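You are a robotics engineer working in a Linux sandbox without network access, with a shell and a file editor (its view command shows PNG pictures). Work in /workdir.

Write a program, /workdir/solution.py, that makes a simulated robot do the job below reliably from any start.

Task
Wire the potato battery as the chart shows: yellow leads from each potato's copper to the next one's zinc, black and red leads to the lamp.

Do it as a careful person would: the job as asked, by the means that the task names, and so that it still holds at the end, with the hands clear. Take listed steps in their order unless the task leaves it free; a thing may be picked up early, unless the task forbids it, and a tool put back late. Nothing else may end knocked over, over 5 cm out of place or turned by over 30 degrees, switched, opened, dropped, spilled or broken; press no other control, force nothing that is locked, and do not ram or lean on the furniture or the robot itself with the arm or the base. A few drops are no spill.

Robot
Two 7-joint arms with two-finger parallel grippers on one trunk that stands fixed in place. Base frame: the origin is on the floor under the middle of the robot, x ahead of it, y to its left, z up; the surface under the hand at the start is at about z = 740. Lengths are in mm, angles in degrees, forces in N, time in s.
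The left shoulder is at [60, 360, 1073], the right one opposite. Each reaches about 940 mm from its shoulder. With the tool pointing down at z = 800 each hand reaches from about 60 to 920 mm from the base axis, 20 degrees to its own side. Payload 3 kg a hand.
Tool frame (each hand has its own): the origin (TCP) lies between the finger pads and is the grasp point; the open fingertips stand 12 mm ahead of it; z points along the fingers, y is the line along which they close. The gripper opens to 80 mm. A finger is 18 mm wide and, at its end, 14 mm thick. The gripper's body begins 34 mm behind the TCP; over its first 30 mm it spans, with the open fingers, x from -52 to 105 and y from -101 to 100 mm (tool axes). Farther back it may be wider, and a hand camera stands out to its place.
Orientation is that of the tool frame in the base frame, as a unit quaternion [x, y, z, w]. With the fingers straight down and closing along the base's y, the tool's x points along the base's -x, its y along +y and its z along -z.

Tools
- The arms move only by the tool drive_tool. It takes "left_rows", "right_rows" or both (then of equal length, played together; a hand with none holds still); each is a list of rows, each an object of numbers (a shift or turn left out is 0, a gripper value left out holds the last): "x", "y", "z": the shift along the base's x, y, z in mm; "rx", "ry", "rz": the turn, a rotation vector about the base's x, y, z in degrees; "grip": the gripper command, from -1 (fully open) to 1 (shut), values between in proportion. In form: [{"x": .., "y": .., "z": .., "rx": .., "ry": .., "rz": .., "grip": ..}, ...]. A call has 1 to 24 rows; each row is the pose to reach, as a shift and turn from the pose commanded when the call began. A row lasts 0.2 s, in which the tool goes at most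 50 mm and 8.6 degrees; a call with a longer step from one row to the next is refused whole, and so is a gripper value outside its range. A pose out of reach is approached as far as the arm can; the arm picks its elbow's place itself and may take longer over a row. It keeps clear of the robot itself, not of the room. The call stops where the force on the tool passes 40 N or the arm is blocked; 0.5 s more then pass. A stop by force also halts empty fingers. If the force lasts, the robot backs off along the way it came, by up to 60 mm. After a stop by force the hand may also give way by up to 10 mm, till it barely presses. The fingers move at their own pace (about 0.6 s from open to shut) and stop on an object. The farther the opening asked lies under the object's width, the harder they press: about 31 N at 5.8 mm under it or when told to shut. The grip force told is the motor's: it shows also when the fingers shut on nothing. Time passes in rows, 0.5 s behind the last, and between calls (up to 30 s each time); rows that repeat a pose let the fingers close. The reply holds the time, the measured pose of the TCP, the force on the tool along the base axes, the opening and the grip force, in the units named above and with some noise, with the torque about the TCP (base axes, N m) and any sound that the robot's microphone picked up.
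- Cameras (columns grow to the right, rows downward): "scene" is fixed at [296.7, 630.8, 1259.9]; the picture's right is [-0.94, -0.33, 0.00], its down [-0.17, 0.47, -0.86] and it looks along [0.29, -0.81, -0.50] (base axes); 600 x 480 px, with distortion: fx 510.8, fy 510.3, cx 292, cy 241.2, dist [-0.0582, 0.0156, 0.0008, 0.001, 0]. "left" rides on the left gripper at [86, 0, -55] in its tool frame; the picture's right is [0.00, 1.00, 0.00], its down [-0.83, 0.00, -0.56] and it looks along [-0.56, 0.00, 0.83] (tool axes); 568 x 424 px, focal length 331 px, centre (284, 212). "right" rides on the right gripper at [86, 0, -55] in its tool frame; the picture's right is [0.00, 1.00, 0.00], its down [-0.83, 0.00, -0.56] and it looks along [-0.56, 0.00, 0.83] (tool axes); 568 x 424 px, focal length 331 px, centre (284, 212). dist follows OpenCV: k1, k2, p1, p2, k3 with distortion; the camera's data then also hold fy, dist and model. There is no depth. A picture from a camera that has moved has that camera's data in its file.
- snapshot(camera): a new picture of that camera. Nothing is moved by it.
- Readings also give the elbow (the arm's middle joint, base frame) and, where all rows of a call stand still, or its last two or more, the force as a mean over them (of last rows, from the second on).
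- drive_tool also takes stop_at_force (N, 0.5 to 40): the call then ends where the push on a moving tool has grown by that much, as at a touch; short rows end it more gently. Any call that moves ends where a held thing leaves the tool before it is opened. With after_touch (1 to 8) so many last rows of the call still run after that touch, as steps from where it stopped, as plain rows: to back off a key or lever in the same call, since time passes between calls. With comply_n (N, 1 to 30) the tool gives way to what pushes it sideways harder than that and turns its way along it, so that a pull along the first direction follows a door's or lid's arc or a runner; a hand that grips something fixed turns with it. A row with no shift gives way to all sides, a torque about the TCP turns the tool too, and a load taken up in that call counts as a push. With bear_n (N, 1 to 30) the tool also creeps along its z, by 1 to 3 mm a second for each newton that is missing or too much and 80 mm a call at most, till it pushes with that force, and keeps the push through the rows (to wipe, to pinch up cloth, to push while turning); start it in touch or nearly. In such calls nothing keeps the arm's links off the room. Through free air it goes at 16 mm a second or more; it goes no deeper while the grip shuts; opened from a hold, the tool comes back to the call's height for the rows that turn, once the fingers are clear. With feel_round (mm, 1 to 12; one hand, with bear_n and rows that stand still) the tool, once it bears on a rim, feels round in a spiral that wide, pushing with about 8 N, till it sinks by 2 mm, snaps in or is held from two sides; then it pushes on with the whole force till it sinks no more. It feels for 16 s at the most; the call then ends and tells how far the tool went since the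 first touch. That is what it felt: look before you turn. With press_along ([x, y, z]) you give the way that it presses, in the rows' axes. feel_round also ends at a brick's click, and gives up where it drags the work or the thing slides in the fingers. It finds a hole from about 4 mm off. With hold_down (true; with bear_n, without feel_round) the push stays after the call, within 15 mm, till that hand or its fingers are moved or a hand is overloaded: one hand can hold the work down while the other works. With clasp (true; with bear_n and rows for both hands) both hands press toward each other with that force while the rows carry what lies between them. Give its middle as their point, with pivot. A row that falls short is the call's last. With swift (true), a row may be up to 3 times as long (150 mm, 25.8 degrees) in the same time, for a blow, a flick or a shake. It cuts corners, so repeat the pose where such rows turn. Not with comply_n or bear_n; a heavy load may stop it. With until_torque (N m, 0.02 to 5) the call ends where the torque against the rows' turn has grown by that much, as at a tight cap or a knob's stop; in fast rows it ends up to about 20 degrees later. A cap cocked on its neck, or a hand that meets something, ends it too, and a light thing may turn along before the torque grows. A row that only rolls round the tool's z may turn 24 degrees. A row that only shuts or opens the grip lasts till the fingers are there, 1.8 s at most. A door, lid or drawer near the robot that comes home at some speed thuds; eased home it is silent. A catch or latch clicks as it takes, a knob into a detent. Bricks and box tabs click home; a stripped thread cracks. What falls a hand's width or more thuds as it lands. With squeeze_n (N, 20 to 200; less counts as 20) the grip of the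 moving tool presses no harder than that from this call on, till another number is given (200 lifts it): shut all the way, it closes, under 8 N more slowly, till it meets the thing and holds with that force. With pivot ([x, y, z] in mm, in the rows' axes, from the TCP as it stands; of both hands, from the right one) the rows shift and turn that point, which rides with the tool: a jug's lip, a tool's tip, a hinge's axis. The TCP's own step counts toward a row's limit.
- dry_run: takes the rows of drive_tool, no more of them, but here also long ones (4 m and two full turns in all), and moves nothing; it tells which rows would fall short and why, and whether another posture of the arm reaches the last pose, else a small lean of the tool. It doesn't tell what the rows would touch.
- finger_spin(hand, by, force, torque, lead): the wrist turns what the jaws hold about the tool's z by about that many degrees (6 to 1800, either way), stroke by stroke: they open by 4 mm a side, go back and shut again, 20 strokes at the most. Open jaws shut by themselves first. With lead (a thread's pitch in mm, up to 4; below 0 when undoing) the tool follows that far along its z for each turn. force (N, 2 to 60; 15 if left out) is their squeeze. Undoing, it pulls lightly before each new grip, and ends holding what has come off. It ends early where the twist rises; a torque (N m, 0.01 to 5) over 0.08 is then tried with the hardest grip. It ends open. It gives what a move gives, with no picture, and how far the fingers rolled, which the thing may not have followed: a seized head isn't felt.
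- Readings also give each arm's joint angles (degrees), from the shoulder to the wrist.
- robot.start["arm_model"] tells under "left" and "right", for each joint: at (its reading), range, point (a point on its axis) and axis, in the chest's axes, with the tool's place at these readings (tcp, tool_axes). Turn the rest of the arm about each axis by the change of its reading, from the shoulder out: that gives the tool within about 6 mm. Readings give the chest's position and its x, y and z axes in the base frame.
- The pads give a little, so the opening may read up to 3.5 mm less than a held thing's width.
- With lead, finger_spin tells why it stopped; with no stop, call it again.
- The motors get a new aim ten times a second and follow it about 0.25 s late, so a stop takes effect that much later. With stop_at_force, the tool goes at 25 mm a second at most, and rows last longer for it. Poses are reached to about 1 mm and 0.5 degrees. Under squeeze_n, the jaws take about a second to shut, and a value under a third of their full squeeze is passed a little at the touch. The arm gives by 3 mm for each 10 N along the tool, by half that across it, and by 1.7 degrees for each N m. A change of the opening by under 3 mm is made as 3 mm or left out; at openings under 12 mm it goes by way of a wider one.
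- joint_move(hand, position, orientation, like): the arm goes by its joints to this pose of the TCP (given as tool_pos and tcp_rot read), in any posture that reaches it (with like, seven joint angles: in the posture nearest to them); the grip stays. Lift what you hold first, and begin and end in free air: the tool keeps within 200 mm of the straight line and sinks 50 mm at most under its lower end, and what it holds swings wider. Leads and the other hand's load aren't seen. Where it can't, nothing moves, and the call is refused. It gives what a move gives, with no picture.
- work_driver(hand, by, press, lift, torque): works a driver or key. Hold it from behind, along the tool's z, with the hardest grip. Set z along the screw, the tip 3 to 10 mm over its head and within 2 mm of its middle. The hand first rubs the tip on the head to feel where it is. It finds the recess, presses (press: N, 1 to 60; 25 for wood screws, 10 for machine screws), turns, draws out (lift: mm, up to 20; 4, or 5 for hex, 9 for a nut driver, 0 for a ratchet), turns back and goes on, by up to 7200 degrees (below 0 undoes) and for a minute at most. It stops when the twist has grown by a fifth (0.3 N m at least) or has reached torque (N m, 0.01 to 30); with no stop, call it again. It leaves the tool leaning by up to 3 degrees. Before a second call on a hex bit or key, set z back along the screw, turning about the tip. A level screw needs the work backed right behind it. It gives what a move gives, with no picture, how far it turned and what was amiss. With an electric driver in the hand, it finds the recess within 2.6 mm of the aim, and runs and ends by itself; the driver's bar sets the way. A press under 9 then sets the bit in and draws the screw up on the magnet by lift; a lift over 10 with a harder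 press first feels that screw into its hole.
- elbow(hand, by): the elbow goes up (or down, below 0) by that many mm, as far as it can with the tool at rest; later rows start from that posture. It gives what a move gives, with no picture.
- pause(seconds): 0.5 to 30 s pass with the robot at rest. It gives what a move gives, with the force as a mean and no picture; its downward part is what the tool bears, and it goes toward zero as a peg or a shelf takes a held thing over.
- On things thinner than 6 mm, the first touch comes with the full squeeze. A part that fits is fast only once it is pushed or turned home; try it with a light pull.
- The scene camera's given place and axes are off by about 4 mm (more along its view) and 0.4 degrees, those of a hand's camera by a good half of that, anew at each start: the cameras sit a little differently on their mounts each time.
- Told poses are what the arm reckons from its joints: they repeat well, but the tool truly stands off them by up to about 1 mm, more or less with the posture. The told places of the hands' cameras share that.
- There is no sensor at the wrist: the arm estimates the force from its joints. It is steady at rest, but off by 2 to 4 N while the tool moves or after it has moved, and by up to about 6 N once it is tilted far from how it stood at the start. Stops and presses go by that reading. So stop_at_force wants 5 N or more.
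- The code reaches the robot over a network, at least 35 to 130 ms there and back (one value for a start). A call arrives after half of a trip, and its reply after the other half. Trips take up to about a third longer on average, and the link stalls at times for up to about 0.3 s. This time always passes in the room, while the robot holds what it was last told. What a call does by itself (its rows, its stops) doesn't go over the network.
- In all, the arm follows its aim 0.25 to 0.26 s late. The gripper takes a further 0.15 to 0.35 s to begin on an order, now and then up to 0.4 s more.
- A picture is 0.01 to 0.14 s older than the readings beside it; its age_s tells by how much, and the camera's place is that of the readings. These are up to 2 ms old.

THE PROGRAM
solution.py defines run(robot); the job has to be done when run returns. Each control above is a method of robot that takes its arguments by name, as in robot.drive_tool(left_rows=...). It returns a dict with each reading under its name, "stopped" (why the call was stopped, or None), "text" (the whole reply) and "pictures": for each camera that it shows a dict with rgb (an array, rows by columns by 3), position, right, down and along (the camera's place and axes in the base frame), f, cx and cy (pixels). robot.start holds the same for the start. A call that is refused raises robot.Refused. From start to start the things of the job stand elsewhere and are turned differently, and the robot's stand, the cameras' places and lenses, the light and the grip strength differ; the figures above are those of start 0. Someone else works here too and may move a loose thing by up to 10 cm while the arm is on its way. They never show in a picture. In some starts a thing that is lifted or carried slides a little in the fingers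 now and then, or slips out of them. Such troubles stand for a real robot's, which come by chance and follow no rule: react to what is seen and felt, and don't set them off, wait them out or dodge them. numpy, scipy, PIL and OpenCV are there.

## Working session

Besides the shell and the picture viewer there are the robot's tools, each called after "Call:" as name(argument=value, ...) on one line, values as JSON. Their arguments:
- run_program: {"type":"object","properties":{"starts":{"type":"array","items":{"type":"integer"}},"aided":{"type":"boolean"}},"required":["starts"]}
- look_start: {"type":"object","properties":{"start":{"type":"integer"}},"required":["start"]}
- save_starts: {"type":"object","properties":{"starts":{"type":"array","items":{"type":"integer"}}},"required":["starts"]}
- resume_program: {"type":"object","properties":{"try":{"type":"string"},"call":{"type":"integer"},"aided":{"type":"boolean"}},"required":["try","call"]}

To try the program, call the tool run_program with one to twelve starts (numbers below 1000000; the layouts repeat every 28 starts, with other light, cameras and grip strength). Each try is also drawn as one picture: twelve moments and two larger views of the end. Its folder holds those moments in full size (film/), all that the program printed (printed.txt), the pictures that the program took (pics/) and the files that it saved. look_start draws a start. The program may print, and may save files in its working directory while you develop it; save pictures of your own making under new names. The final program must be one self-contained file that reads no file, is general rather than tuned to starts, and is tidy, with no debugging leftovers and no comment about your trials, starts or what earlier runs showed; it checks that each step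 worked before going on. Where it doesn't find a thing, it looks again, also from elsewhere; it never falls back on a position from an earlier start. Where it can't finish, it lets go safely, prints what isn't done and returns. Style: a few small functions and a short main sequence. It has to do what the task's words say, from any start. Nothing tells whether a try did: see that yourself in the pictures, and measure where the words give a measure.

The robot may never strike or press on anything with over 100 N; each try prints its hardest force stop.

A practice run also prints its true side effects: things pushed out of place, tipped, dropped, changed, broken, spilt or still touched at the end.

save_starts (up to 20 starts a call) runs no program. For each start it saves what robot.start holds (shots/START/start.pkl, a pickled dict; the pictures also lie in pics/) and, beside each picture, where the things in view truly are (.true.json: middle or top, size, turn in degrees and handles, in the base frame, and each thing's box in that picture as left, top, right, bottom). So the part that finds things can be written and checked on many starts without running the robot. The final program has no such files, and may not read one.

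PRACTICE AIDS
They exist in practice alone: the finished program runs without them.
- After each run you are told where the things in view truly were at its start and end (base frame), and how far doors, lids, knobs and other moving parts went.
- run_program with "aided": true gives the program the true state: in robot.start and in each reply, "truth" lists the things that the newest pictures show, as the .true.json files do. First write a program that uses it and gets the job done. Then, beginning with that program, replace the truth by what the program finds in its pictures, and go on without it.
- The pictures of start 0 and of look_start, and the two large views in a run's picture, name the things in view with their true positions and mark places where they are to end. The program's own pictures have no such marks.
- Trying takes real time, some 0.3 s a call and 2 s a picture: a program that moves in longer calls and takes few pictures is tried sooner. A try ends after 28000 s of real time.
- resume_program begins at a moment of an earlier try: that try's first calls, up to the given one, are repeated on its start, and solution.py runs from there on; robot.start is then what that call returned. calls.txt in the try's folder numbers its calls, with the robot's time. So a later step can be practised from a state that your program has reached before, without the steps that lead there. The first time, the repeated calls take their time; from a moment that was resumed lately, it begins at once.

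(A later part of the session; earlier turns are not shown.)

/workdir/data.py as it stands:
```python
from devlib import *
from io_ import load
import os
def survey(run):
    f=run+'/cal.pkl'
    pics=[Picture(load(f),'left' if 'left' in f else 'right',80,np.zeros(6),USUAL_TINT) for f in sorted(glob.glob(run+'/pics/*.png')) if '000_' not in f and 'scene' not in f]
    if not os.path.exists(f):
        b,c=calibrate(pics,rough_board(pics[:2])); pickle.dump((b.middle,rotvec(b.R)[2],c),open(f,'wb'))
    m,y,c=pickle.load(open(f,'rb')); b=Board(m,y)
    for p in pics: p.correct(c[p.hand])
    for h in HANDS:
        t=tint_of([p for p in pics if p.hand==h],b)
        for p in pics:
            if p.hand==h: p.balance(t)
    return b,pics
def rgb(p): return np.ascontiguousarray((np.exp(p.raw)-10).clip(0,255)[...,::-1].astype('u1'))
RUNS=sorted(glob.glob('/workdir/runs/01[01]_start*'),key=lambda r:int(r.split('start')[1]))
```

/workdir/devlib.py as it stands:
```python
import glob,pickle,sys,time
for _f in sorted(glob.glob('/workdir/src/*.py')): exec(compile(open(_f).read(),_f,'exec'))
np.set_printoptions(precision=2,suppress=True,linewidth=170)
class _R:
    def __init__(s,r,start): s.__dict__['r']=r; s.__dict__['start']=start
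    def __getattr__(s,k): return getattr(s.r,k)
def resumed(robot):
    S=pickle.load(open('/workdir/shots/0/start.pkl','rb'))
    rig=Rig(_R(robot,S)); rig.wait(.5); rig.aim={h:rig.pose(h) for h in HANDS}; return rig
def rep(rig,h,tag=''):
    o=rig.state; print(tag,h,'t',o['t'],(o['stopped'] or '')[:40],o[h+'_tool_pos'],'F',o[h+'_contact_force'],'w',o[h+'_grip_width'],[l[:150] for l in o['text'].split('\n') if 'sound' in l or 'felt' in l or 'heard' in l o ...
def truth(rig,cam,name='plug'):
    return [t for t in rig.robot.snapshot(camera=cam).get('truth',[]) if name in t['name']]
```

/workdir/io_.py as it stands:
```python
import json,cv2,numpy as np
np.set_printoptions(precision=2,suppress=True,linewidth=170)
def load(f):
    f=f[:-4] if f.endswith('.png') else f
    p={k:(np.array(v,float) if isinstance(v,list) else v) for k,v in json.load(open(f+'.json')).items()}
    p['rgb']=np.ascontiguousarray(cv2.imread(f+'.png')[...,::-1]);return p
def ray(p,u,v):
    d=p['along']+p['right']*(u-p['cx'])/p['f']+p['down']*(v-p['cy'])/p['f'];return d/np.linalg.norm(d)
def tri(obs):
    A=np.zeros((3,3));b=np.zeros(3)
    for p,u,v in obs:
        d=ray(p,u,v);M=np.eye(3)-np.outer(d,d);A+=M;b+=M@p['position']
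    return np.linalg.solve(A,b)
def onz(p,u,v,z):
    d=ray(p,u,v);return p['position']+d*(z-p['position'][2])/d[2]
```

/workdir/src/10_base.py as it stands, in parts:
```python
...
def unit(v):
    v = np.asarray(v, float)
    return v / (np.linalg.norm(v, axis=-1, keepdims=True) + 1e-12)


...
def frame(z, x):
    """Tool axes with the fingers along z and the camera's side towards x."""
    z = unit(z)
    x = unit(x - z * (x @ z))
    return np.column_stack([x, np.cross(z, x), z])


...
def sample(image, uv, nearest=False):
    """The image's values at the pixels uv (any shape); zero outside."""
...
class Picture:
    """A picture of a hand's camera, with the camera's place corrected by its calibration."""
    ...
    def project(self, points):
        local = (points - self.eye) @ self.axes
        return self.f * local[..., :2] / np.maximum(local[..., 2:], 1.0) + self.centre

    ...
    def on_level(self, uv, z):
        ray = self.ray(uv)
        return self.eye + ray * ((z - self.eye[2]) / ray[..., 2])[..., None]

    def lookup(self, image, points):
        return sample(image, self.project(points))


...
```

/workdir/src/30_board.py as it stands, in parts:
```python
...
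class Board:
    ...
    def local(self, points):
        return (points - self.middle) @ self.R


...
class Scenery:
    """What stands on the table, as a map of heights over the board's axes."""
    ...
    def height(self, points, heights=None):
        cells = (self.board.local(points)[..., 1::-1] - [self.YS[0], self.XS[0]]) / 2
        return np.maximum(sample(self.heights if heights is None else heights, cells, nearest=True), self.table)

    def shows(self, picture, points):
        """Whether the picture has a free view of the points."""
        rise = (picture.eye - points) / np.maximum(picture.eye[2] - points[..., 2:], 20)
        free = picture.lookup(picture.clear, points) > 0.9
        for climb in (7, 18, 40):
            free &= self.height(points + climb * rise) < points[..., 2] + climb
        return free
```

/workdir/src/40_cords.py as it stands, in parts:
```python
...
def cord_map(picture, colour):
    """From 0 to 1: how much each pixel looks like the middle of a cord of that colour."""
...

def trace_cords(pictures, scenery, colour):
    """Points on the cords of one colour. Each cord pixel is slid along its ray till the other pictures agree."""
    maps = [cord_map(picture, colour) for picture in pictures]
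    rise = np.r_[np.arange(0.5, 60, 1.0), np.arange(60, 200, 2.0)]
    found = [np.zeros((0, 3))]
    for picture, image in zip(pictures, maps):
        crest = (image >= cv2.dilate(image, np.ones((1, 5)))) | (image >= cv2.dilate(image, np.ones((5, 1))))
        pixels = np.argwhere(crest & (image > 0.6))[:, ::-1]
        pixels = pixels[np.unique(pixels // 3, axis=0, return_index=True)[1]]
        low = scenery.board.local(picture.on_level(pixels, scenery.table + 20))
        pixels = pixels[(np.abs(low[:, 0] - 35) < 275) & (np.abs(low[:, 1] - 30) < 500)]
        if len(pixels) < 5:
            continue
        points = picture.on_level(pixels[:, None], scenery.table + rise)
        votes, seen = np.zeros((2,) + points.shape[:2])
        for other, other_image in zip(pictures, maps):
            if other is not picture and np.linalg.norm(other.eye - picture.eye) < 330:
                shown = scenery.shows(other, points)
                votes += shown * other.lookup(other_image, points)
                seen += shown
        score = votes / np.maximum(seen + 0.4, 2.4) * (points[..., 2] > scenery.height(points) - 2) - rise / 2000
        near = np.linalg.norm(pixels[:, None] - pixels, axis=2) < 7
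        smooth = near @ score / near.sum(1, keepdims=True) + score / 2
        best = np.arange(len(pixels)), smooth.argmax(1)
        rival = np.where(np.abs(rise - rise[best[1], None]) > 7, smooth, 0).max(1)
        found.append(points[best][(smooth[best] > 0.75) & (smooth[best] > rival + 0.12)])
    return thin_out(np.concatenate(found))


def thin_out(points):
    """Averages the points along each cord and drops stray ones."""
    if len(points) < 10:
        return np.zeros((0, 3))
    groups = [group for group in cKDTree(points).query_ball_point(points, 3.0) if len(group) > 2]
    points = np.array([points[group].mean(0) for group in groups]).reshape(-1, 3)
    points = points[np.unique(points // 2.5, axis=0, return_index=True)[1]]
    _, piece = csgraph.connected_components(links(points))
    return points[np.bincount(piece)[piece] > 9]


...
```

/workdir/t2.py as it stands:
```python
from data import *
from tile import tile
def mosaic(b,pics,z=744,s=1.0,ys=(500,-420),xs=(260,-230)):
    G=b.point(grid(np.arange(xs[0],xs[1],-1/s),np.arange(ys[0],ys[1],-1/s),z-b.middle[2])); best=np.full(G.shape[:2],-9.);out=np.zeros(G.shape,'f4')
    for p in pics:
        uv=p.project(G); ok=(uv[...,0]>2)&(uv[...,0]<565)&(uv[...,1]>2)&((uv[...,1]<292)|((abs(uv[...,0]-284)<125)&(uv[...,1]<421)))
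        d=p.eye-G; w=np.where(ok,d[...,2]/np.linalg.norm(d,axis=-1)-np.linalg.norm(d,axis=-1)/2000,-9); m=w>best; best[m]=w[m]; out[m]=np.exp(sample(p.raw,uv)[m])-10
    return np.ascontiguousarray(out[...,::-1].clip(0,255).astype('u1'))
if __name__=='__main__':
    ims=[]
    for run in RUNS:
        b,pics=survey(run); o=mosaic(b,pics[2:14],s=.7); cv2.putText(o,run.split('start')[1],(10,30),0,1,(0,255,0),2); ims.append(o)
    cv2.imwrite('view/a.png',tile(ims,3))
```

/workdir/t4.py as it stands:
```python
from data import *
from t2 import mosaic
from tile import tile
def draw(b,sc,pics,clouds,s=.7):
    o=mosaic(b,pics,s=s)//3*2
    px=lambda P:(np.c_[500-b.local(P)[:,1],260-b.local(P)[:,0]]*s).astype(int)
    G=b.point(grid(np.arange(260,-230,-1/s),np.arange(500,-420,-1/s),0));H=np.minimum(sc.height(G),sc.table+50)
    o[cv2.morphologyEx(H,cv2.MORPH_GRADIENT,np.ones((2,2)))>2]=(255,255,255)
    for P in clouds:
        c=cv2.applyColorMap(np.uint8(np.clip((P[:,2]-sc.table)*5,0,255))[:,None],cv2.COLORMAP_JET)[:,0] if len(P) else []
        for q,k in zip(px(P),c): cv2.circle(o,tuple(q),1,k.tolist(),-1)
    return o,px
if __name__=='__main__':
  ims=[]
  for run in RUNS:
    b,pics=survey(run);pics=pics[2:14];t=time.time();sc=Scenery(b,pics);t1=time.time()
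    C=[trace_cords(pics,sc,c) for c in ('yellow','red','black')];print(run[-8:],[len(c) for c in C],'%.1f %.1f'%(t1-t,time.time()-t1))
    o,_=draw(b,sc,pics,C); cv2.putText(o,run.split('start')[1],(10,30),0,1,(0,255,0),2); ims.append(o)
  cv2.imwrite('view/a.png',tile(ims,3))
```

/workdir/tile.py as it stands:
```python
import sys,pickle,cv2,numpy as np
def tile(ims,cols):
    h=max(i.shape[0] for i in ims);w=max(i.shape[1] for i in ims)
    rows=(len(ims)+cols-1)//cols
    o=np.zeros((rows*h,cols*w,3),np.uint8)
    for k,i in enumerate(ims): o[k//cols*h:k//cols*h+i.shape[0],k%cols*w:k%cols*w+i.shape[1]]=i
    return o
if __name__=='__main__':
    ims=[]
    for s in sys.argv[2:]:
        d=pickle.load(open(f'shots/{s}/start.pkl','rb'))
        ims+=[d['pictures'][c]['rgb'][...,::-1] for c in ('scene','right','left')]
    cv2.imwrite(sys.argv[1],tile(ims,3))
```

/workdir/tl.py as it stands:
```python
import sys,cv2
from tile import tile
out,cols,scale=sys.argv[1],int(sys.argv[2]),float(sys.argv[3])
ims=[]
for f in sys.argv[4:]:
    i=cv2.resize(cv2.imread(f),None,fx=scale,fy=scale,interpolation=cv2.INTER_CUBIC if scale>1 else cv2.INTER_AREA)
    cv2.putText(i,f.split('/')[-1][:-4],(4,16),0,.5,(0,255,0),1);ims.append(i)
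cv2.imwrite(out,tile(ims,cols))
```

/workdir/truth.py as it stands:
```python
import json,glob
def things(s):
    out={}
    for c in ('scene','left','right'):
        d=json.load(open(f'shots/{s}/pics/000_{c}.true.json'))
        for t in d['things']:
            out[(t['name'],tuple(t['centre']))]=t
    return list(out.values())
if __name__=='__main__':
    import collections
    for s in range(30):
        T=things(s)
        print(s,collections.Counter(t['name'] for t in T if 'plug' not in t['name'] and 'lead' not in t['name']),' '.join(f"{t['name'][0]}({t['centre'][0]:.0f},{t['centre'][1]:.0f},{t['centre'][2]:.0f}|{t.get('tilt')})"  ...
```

View /workdir/view/a.png

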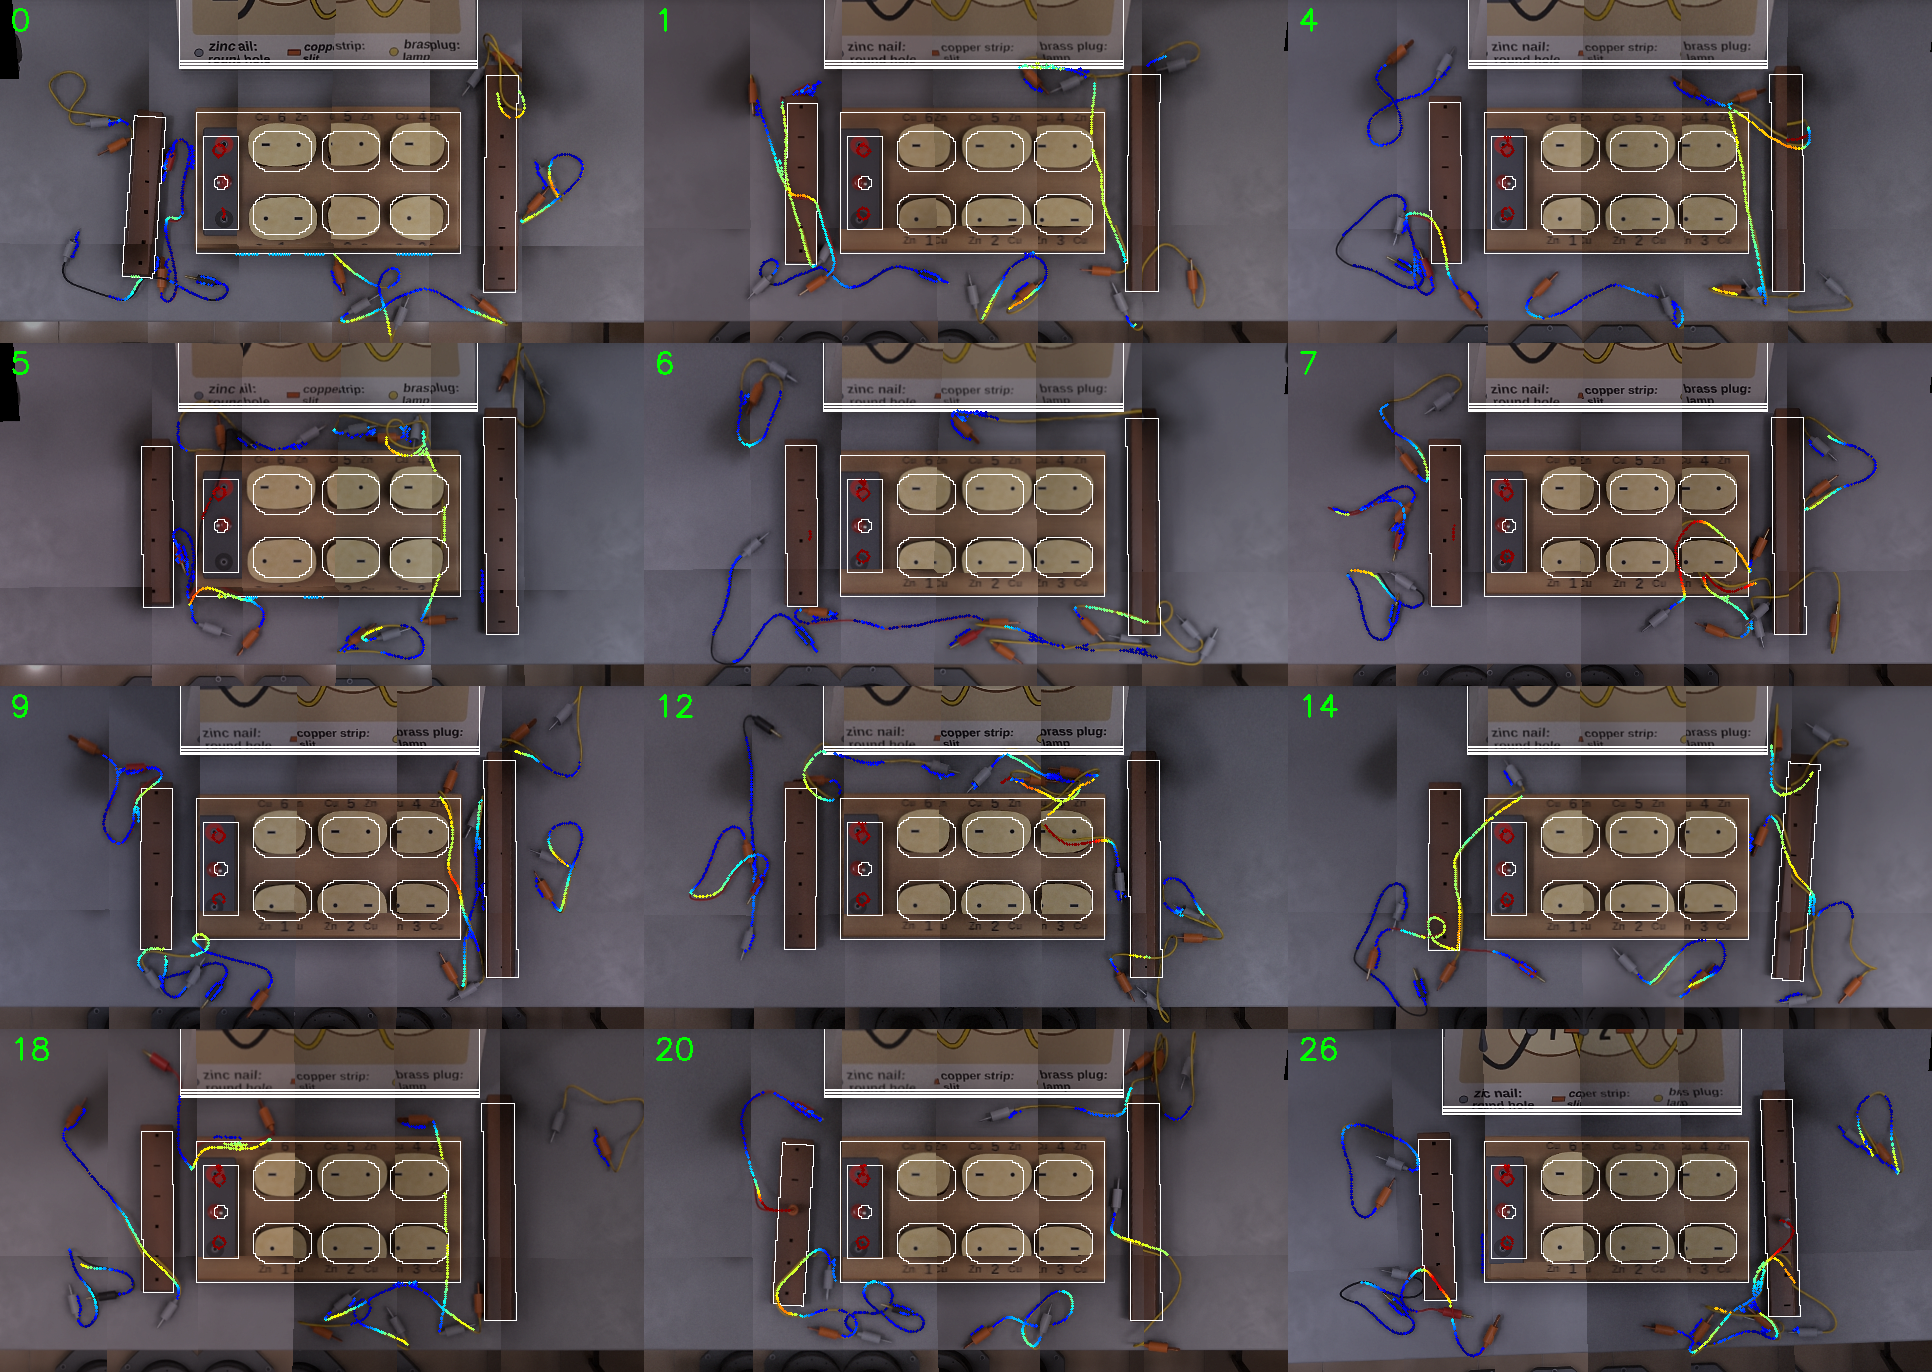

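```bash
cd /workdir && cat > t5.py <<'E'
from data import *
ims=[]
def box(x0,x1,y0,y1,z0,z1):
    c=np.array([[x,y,z] for x in(x0,x1) for y in(y0,y1) for z in(z0,z1)],float);return [(c[i],c[j]) for i in range(8) for j in range(i) if bin(i^j).count('1')==1]
def model(w):
    E=box(-22,22,-100,100,-34,-100)+box(-52,-27,-18,18,-50,-85)+box(68,105,-15,15,-44,-80)
    for s in(1,-1):
        E+=box(-9,9,s*w/2,s*(w/2+14),12,-8)
        for x in(-9,9):E+=[(np.array([x,s*(w/2+14),-8]),np.array([x,s*(w/2+27),-34]))]
    return E
R0=frame(-Z*np.sin(np.radians(50))+Y*np.cos(np.radians(50)),-Z)
RI=frame(R0[:,0],-R0[:,2])
for f,h,p,R,w in(('036_left','left',[520,-49.8,1279.8],R0,12),('054_right','right',[519.8,-31.5,1293.4],RI,12),('021_left','left',[499.1,-38.2,968.4],frame(Y,-Z),12)):
    d=load('runs/009_start0/pics/'+f);P=Picture(d,h,0,np.array([2.3,1.9,-1.5,0,-.2,-.4] if h=='left' else [-1,-.9,6.8,0,-.1,-.2]),USUAL_TINT)
    o=cv2.resize(rgb(P),None,fx=2,fy=2)
    for a,b in model(w):
        q=P.project(np.array([a,b])@R.T+p)*2+.5;cv2.line(o,tuple(q[0].astype(int)),tuple(q[1].astype(int)),(0,255,0),1)
    ims.append(o)
cv2.imwrite('view/a.png',np.hstack([ims[0][:450,250:850],ims[1][398:,250:850],ims[2][:450,250:850]]))
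E
python3 t5.py
```

```text
(no output)
```

View /workdir/view/a.png

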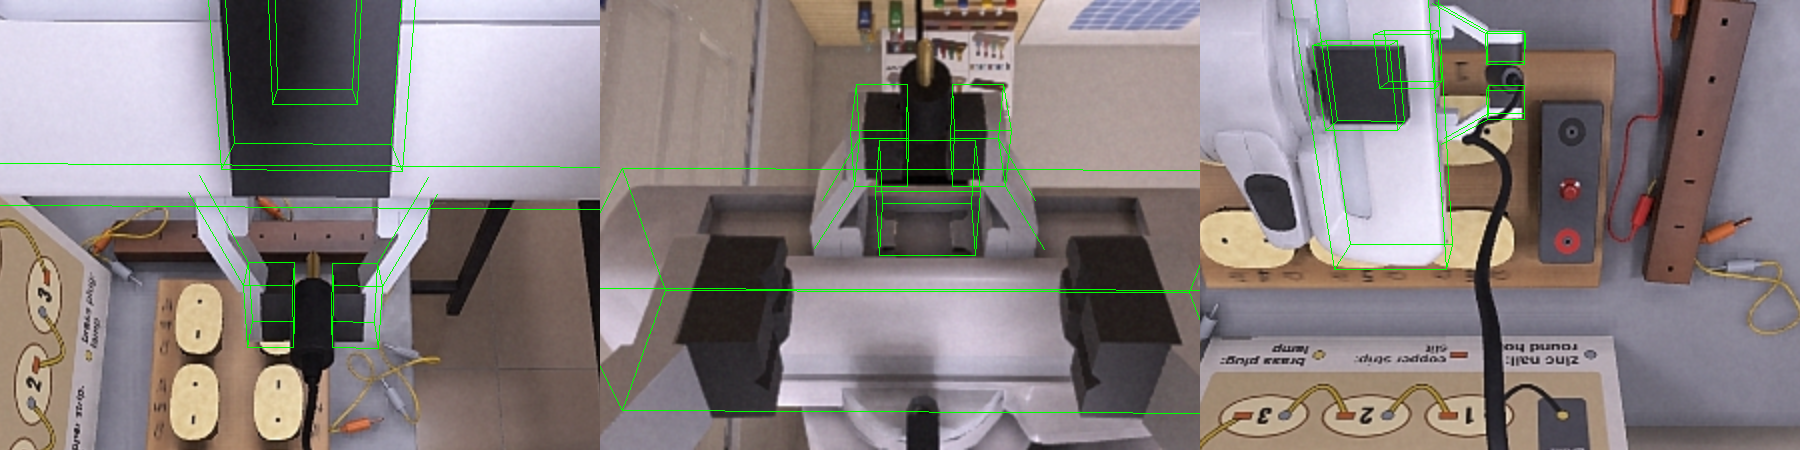

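```bash
cd /workdir && cat > src/50_plugs.py <<'E'


# ---------------------------------------------------------------- plugs

def plug_map(picture, kind):
    """From 0 to 1: how much each pixel has the colour of such a plug's body."""
    def near(warm, yellow, warm_spread, yellow_spread):
        return np.exp(-(((picture.warm - warm) / warm_spread) ** 2 + ((picture.yellow - yellow) / yellow_spread) ** 2) ** 2 / 2)

    if kind == "copper":
        return near(0.58, 0.62, 0.22, 0.3)
    if kind == "red":
        return near(1.0, 0.05, 0.42, 0.22)
    if kind == "black":
        return near(0, 0, 0.15, 0.15) * np.clip((4.55 - picture.light) / 0.35, 0, 1)
    return near(0, 0, 0.09, 0.09) * np.clip((picture.light - 3.9) / 0.3, 0, 1)


class Plug:
    """A plug as seen: the middle of its body, its axis (towards the tip) and how well it fits the pictures."""

    def __init__(self, kind, middle, axis, score=0.0):
        self.kind, self.middle, self.axis, self.score = kind, middle, axis, score

    def at(self, along):
        return self.middle + np.multiply.outer(along, self.axis)


def outline_of_body():
    """Points round the body's outline: along its axis (-1 to 1), across it, and on its end faces' rims."""
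    rim = np.radians([15, 35, 55, 125, 145, 165])
    sides = [(along, across, 0) for along in np.linspace(-0.8, 0.8, 5) for across in (-1, 1)]
    return np.array(sides + [(end, np.cos(a), end * np.sin(a)) for end in (-1, 1) for a in rim])


OUTLINE = outline_of_body()


def plug_fit(picture, colour, middles, axes, blur):
    """How well each pose explains one picture, and how much of it the picture shows."""
    view = middles - picture.eye
    gap = blur * np.linalg.norm(view[0]) / picture.f
    across = unit(np.cross(axes, view))
    rim = np.cross(across, axes) * -np.sign((axes * view).sum(1))[:, None]
    basis = np.stack([axes, across, rim], 1)

    def pixels(local):
        return picture.project(middles[:, None] + np.asarray(local, float) @ basis)

    def contrast(a, b):
        return np.tanh(np.linalg.norm(sample(picture.log, a) - sample(picture.log, b), axis=-1) / 0.5)

    size = np.array([BODY / 2, RADIUS, RADIUS])
    inner, outer, core = pixels(OUTLINE * (size - gap)), pixels(OUTLINE * (size + gap)), pixels(OUTLINE * size * 0.55)
    pin, left, right = (pixels([(BODY / 2 + along, off, 0) for along in (6, 9, 12, 15)]) for off in (0, -5, 5))
    sleeve = pixels([(-BODY / 2 - along, off, 0) for along in (2, 5) for off in (-1.5, 1.5)])
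    edge = contrast(inner, outer) + sample(colour, inner) - 0.7 * sample(colour, outer) + 0.5 * sample(colour, core)
    ends = 0.3 * np.minimum(contrast(pin, left), contrast(pin, right)).mean(1) + 0.15 * sample(colour, sleeve).mean(1)
    shown = sample(picture.clear, outer)
    return ((edge * shown).mean(1) + ends * shown.mean(1)) / 2.5, shown.mean(1)


def fit_plug(pictures, kind, middle, axis, spread, lean):
    """Searches round a guess, by ever narrower draws, for the pose that explains the pictures best."""
    colours = [plug_map(picture, kind) for picture in pictures]
    draw = np.random.default_rng(0).normal

    def scores(poses, blur):
        fits = np.array([plug_fit(p, c, poses[:, :3], poses[:, 3:], blur) for p, c in zip(pictures, colours)])
        return fits[:, 0].sum(0) / np.maximum(fits[:, 1].sum(0), 0.7 * len(pictures))

    poses = np.r_[middle, axis] + draw(size=(900, 6)) * np.repeat([spread, lean], 3)
    for blur in np.geomspace(np.clip(spread, 1.5, 3.5), 1.2, 9):
        poses[:, 3:] = unit(poses[:, 3:])
        poses = np.r_[poses, poses[:30] * [1, 1, 1, -1, -1, -1]]
        score = scores(poses, blur)
        best = poses[np.argsort(-score)[:30]]
        alike = best * np.where(best[:, 3:] @ best[0, 3:] < 0, -1, 1)[:, None] ** [0, 0, 0, 1, 1, 1]
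        scatter = np.linalg.cholesky(np.cov(alike.T) + np.diag(np.repeat([0.1, 0.005], 3) ** 2))
        poses = np.r_[best, best[np.minimum(np.abs(draw(size=250) * 10), 29).astype(int)] + 0.7 * draw(size=(250, 6)) @ scatter.T]
    return Plug(kind, best[0, :3], best[0, 3:], score.max())


def blob_map(picture, kind, distance):
    """Peaks at 1 in the middle of patches that have a plug's colour and are at least as wide."""
    return np.minimum(cv2.GaussianBlur(plug_map(picture, kind), (0, 0), 3.7 * picture.f / distance) * 1.1, 1) * picture.clear


def lying_plugs(pictures, scenery, kind):
    """The plugs of one of the coloured kinds that are to be seen on the table."""
    maps = [blob_map(picture, kind, 330) for picture in pictures]
    peaks = [np.argwhere((image >= cv2.dilate(image, np.ones((11, 11)))) & (image > 0.55))[:, ::-1] for image in maps]
    points, scores = sweep(pictures, maps, peaks, scenery, np.arange(5.0, 75, 2), 0)
    plugs = []
    for point in points[np.argsort(-scores)][:np.sum(scores > 0.45)]:
        if all(np.linalg.norm(point - plug.middle) > 12 for plug in plugs):
            views = sorted((p for p in pictures if scenery.shows(p, point)), key=lambda p: np.linalg.norm(p.eye - point))
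            plugs.append(fit_plug(views[:6], kind, point, np.zeros(3), 2.0, 1.0))
    return [plug for plug in plugs if plug.score > 0.55]
E
python3 - <<'E'
s=open('src/40_cords.py').read()
a=s.index('def trace_cords');b=s.index('def thin_out')
s=s[:a]+'''def sweep(pictures, maps, seeds, scenery, rise, pool):
    """Slides each picture's seed pixels along their rays till the other pictures' maps agree.

    Seeds within pool pixels of each other vote together. Returns the points and their scores.
    """
    found, scores = [np.zeros((0, 3))], [np.zeros(0)]
    for picture, pixels in zip(pictures, seeds):
        low = scenery.board.local(picture.on_level(pixels, scenery.table + 20))
        pixels = pixels[(np.abs(low[:, 0] - 35) < 275) & (np.abs(low[:, 1] - 30) < 500)]
        if not len(pixels):
            continue
        points = picture.on_level(pixels[:, None], scenery.table + rise)
        votes, seen = np.zeros((2,) + points.shape[:2])
        for other, image in zip(pictures, maps):
            if other is not picture and np.linalg.norm(other.eye - picture.eye) < 260:
                shown = scenery.shows(other, points)
                votes += shown * other.lookup(image, points)
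                seen += shown
        score = votes / np.maximum(seen + 0.4, 2.4) * (points[..., 2] > scenery.height(points) - 2) - rise / 2000
        near = np.linalg.norm(pixels[:, None] - pixels, axis=2) <= pool
        score = (2 * near @ score / near.sum(1, keepdims=True) + score) / 3
        best = np.arange(len(pixels)), score.argmax(1)
        rival = np.where(np.abs(rise - rise[best[1], None]) > (7 if pool else 25), score, 0).max(1)
        found.append(points[best])
        scores.append(score[best] * (score[best] > rival + 0.07))
    return np.concatenate(found), np.concatenate(scores)


def crest_pixels(image):
    crest = (image >= cv2.dilate(image, np.ones((1, 5)))) | (image >= cv2.dilate(image, np.ones((5, 1))))
    pixels = np.argwhere(crest & (image > 0.6))[:, ::-1]
    return pixels[np.unique(pixels // 3, axis=0, return_index=True)[1]]


def trace_cords(pictures, scenery, colour):
    """Points along the cords of one colour."""
    maps = [cord_map(picture, colour) for picture in pictures]
    rise = np.r_[np.arange(0.5, 60, 1.0), np.arange(60, 200, 2.0)]
    points, scores = sweep(pictures, maps, [crest_pixels(image) for image in maps], scenery, rise, 7)
    fittings = scenery.board.point([(-45, 186, 0), (0, 186, 8), (45, 186, 0)])
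    return thin_out(points[(scores > 0.5) & (cKDTree(fittings).query(points)[0] > 17)])


'''+s[b:]
open('src/40_cords.py','w').write(s)
E
cat > t6.py <<'E'
from t4 import *
from truth import things
ims=[]
for run in RUNS:
    b,pics=survey(run);pics=pics[2:14];sc=Scenery(b,pics);t=time.time();s=int(run.split('start')[1])
    L=[p for k in('copper','red','black') for p in lying_plugs(pics,sc,k)];T=[t for t in things(s) if 'plug' in t['name']]
    out=[]
    for p in L:
        e=min(T,key=lambda t:np.linalg.norm(t['centre']-p.at(5.5)));d=np.linalg.norm(e['centre']-p.at(5.5))
        out.append('%s%.2f/%.0f'%(p.kind[0],p.score,d))
    print(s,'%.1fs'%(time.time()-t),*out)
    o,px=draw(b,sc,pics,[]);o=o//2*3
    for p in L: q=px(p.at([-13,31]));cv2.arrowedLine(o,tuple(q[0]),tuple(q[1]),(0,255,0),1,tipLength=.2)
    ims.append(o)
cv2.imwrite('view/a.png',tile(ims,3))
E
python3 t6.py
```

```text
bash:  2716 Killed                     python3 t6.py
```

```bash
cd /workdir && cat > t7.py <<'E'
from t4 import *
b,pics=survey(RUNS[0]);pics=pics[2:14];sc=Scenery(b,pics)
for k in('copper','red','black'):
    maps = [blob_map(picture, k, 330) for picture in pics]
    print(k,[((image >= cv2.dilate(image, np.ones((11, 11)))) & (image > 0.55)).sum() for image in maps])
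from tile import tile
cv2.imwrite('view/a.png',tile([x for i in (0,5,10) for x in [rgb(pics[i])]+[cv2.cvtColor(np.uint8(255*plug_map(pics[i],k)),8) for k in('copper','black','zinc')]],4)[::3*1//3,::1])
E
python3 t7.py; python3 tl.py view/a.png 1 0.7 view/a.png
```

```text
copper [np.int64(9), np.int64(90), np.int64(49), np.int64(69), np.int64(17), np.int64(57), np.int64(31), np.int64(93), np.int64(15), np.int64(3), np.int64(3), np.int64(87)]
red [np.int64(5), np.int64(0), np.int64(4), np.int64(0), np.int64(1), np.int64(0), np.int64(77), np.int64(0), np.int64(136), np.int64(0), np.int64(116), np.int64(0)]
black [np.int64(2921), np.int64(2340), np.int64(3545), np.int64(1717), np.int64(4399), np.int64(2406), np.int64(2532), np.int64(28), np.int64(2026), np.int64(389), np.int64(2490), np.int64(409)]
```

View /workdir/view/a.png

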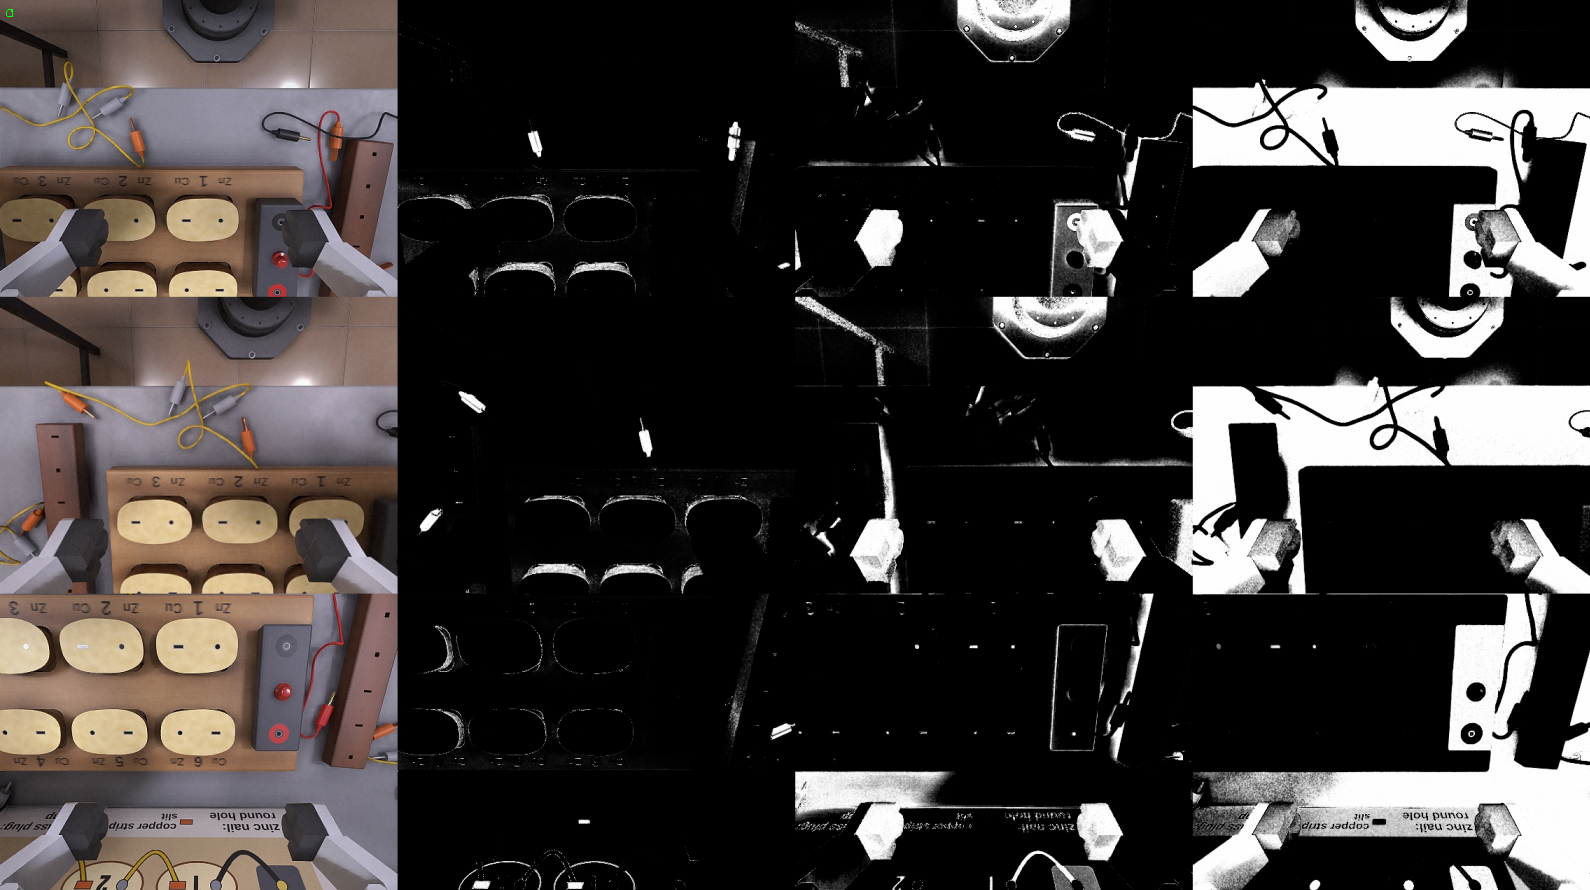

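```bash
cd /workdir && python3 - <<'E'
s=open('src/50_plugs.py').read()
s=s.replace('''    return np.minimum(cv2.GaussianBlur(plug_map(picture, kind), (0, 0), 3.7 * picture.f / distance) * 1.1, 1) * picture.clear
''','''    colour, size = plug_map(picture, kind), 3.5 * picture.f / distance
    return (cv2.GaussianBlur(colour, (0, 0), size) - cv2.GaussianBlur(colour, (0, 0), 4 * size)) * 1.6 * picture.clear
''').replace("return near(0.58, 0.62, 0.22, 0.3)","return near(0.58, 0.62, 0.22, 0.3) * np.clip((picture.light - 3.5) / 0.4, 0, 1)")
open('src/50_plugs.py','w').write(s)
E
python3 t6.py
```

```text
0 2.5s c1.00/1 c1.02/172 c1.05/0 c1.03/2 c1.03/1 c0.73/16 r0.99/1 r0.69/88 r0.62/90 r0.71/95 b0.99/12 b0.56/26 b0.58/21 b0.62/216 b0.58/33 b0.65/240 b0.59/61 b0.72/31 b0.67/72 b0.58/63 b0.63/76 b0.58/188 b0.62/99 b0.61/107 b0.61/93 b0.58/119 b0.58/149 b0.58/182 b0.63/9
1 3.9s c1.02/296 c1.03/1 c1.04/50 c1.05/2 c0.94/0 r0.78/14 r0.66/120 r0.57/60 r0.57/40 r0.71/119 b1.10/1 b0.65/115 b0.69/286 b0.69/90 b0.70/191 b0.72/219 b0.70/179 b0.65/89 b0.72/222 b0.64/66 b0.70/242 b0.68/177 b0.68/161 b0.69/131 b0.70/261 b0.65/119 b0.55/276 b0.64/118 b0.67/30 b0.67/71 b0.61/72 b0.56/252 b0.64/47 b0.59/29
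4 3.6s c1.02/277 c1.00/291 c1.06/1 c1.00/14 c1.05/1 c1.05/2 c0.58/192 r1.07/2 r0.63/164 r0.69/163 b0.70/97 b0.72/86 b0.95/10 b0.73/123 b0.63/135 b0.60/215 b0.72/227 b0.67/186 b0.73/125 b0.63/125 b0.70/127 b0.67/163 b0.66/184 b0.62/114 b0.61/84 b0.62/108 b0.73/268 b0.60/247 b0.60/69 b0.73/271 b0.73/267 b0.74/18 b0.56/85
5 3.2s c0.89/1 c0.98/2 c1.05/69 c1.03/1 c0.83/113 c0.83/112 r0.95/1 r0.73/100 b0.80/22 b0.70/136 b0.71/142 b0.75/151 b0.68/42 b0.73/163 b0.72/183 b0.71/205 b0.73/48 b0.66/48 b0.70/196 b0.76/132 b0.67/22 b0.72/144 b0.70/195 b0.65/93 b0.70/182 b0.79/22 b0.70/22 b0.55/87 b0.65/86 b0.69/146 b0.60/69 b0.63/109 b0.60/97 b0.60/69 b0.72/20 b0.55/26 b0.71/65
6 3.6s c1.04/276 c0.99/2 c1.01/2 c1.02/1 c1.00/2 c0.88/43 c0.95/274 r1.05/1 r0.65/172 r0.68/179 r0.68/148 b1.02/1 b0.90/14 b0.67/103 b0.65/112 b0.56/99 b0.64/194 b0.66/201 b0.67/122 b0.64/169 b0.65/103 b0.63/148 b0.65/82 b0.59/106 b0.63/164 b0.69/94 b0.67/93 b0.66/232 b0.63/131 b0.62/127 b0.65/87 b0.64/79 b0.63/65 b0.61/109 b0.56/119 b0.62/136
7 3.7s c0.98/1 c1.07/1 c0.96/101 c1.01/190 c1.11/2 c0.88/5 c0.57/208 r1.10/1 r0.62/152 r0.66/160 b0.64/84 b0.72/131 b0.73/60 b0.72/180 b0.73/169 b0.65/96 b0.74/215 b0.63/97 b0.59/139 b0.72/267 b0.66/96 b0.62/93 b0.74/215 b0.73/233 b0.64/97 b0.56/204 b0.63/89 b0.57/193 b0.62/92 b0.78/5 b0.67/14 b0.56/213 b0.65/97 b0.56/79 b0.99/1 b0.58/246 b0.62/86 b0.56/97 b0.60/84
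9 3.8s c1.00/2 c1.08/2 c1.04/1 c1.09/2 c1.08/275 c0.59/229 r1.08/1 r1.01/6 r0.64/165 r0.70/192 b1.03/337 b0.59/91 b0.72/47 b0.68/78 b0.70/62 b0.64/203 b0.64/18 b0.76/45 b0.64/109 b0.61/134 b0.64/109 b0.64/111 b0.59/82 b0.74/45 b0.73/46 b0.64/95 b0.55/68 b0.59/294 b0.63/125 b0.65/81 b0.66/89 b0.65/149 b0.64/155 b0.62/46 b0.58/91 b0.64/26 b0.59/314 b0.65/192 b0.65/66 b0.55/81 b0.56/218
12 3.8s c0.96/3 c0.77/14 c0.93/38 c1.09/114 c0.93/3 c0.83/52 c0.56/42 r1.07/3 r0.62/119 r0.72/156 b0.64/24 b0.74/123 b0.76/88 b0.62/92 b0.80/113 b0.67/33 b0.83/115 b0.72/129 b0.77/128 b0.75/121 b0.64/97 b0.67/61 b0.75/141 b0.66/95 b0.63/105 b0.59/130 b0.64/95 b0.73/127 b0.72/121 b0.67/99 b0.68/62 b0.64/97 b0.57/121 b0.66/61 b0.67/104 b0.59/22 b0.61/31 b0.63/103 b0.63/45 b0.62/99 b0.69/33 b0.57/103 b0.64/139
14 3.3s c1.01/2 c1.01/3 c1.01/3 c0.95/1 c0.93/1 c0.85/140 c0.57/107 r1.07/2 r0.61/94 r0.59/111 r0.57/57 r0.56/112 r0.68/148 b0.68/30 b0.64/89 b1.02/2 b0.59/61 b0.66/28 b0.65/128 b0.66/59 b0.69/119 b0.73/100 b0.69/86 b0.65/102 b0.73/129 b0.68/107 b0.62/77 b0.66/113 b0.62/83 b0.62/42 b0.56/102 b0.61/75 b0.66/58 b0.65/79 b0.57/28
18 4.6s c0.96/11 c0.98/1 c0.94/2 c1.07/270 c0.94/1 c0.89/51 r0.65/117 r0.68/161 r1.11/11 b1.09/12 b0.75/142 b0.69/165 b0.67/30 b0.70/103 b0.68/161 b0.67/136 b0.68/69 b0.65/144 b0.59/102 b0.64/90 b0.73/96 b0.71/96 b0.74/142 b0.58/117 b0.59/116 b0.73/141 b0.59/108 b0.74/98 b0.59/123 b0.74/121 b0.58/145 b0.68/147 b0.68/126 b0.73/127 b0.72/160 b0.59/123 b0.57/64 b0.75/100 b0.72/149 b0.68/37 b0.74/129 b0.57/94
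20 3.9s c1.00/2 c1.07/1 c0.93/11 c0.55/190 r1.06/1 r0.63/108 r0.70/102 b0.67/61 b0.64/102 b0.72/18 b0.56/90 b0.67/41 b0.65/44 b0.71/83 b0.78/20 b0.66/51 b0.74/110 b0.66/42 b0.71/64 b1.09/2 b0.67/68 b0.65/77 b0.59/64 b0.58/50 b0.62/25 b0.69/78 b0.58/67 b0.57/49 b0.73/39 b0.61/22 b0.62/52 b0.58/27 b0.58/55 b0.64/70 b0.59/57 b0.57/25 b0.63/41
26 3.1s c1.07/1 c1.05/1 c0.92/178 c1.03/1 c1.08/2 c0.96/175 c0.93/32 r1.06/2 r1.04/2 r0.66/172 r0.72/173 r0.64/32 b0.69/73 b1.00/2 b0.73/56 b0.64/118 b0.70/72 b0.66/39 b0.68/86 b0.69/47 b0.65/48 b0.69/72 b0.64/43 b0.75/135 b0.66/53 b0.66/40 b0.67/48 b0.86/2 b0.70/76 b0.67/59 b0.63/34 b0.63/90 b0.69/120 b0.56/30 b0.79/144 b0.59/5 b0.64/108
```

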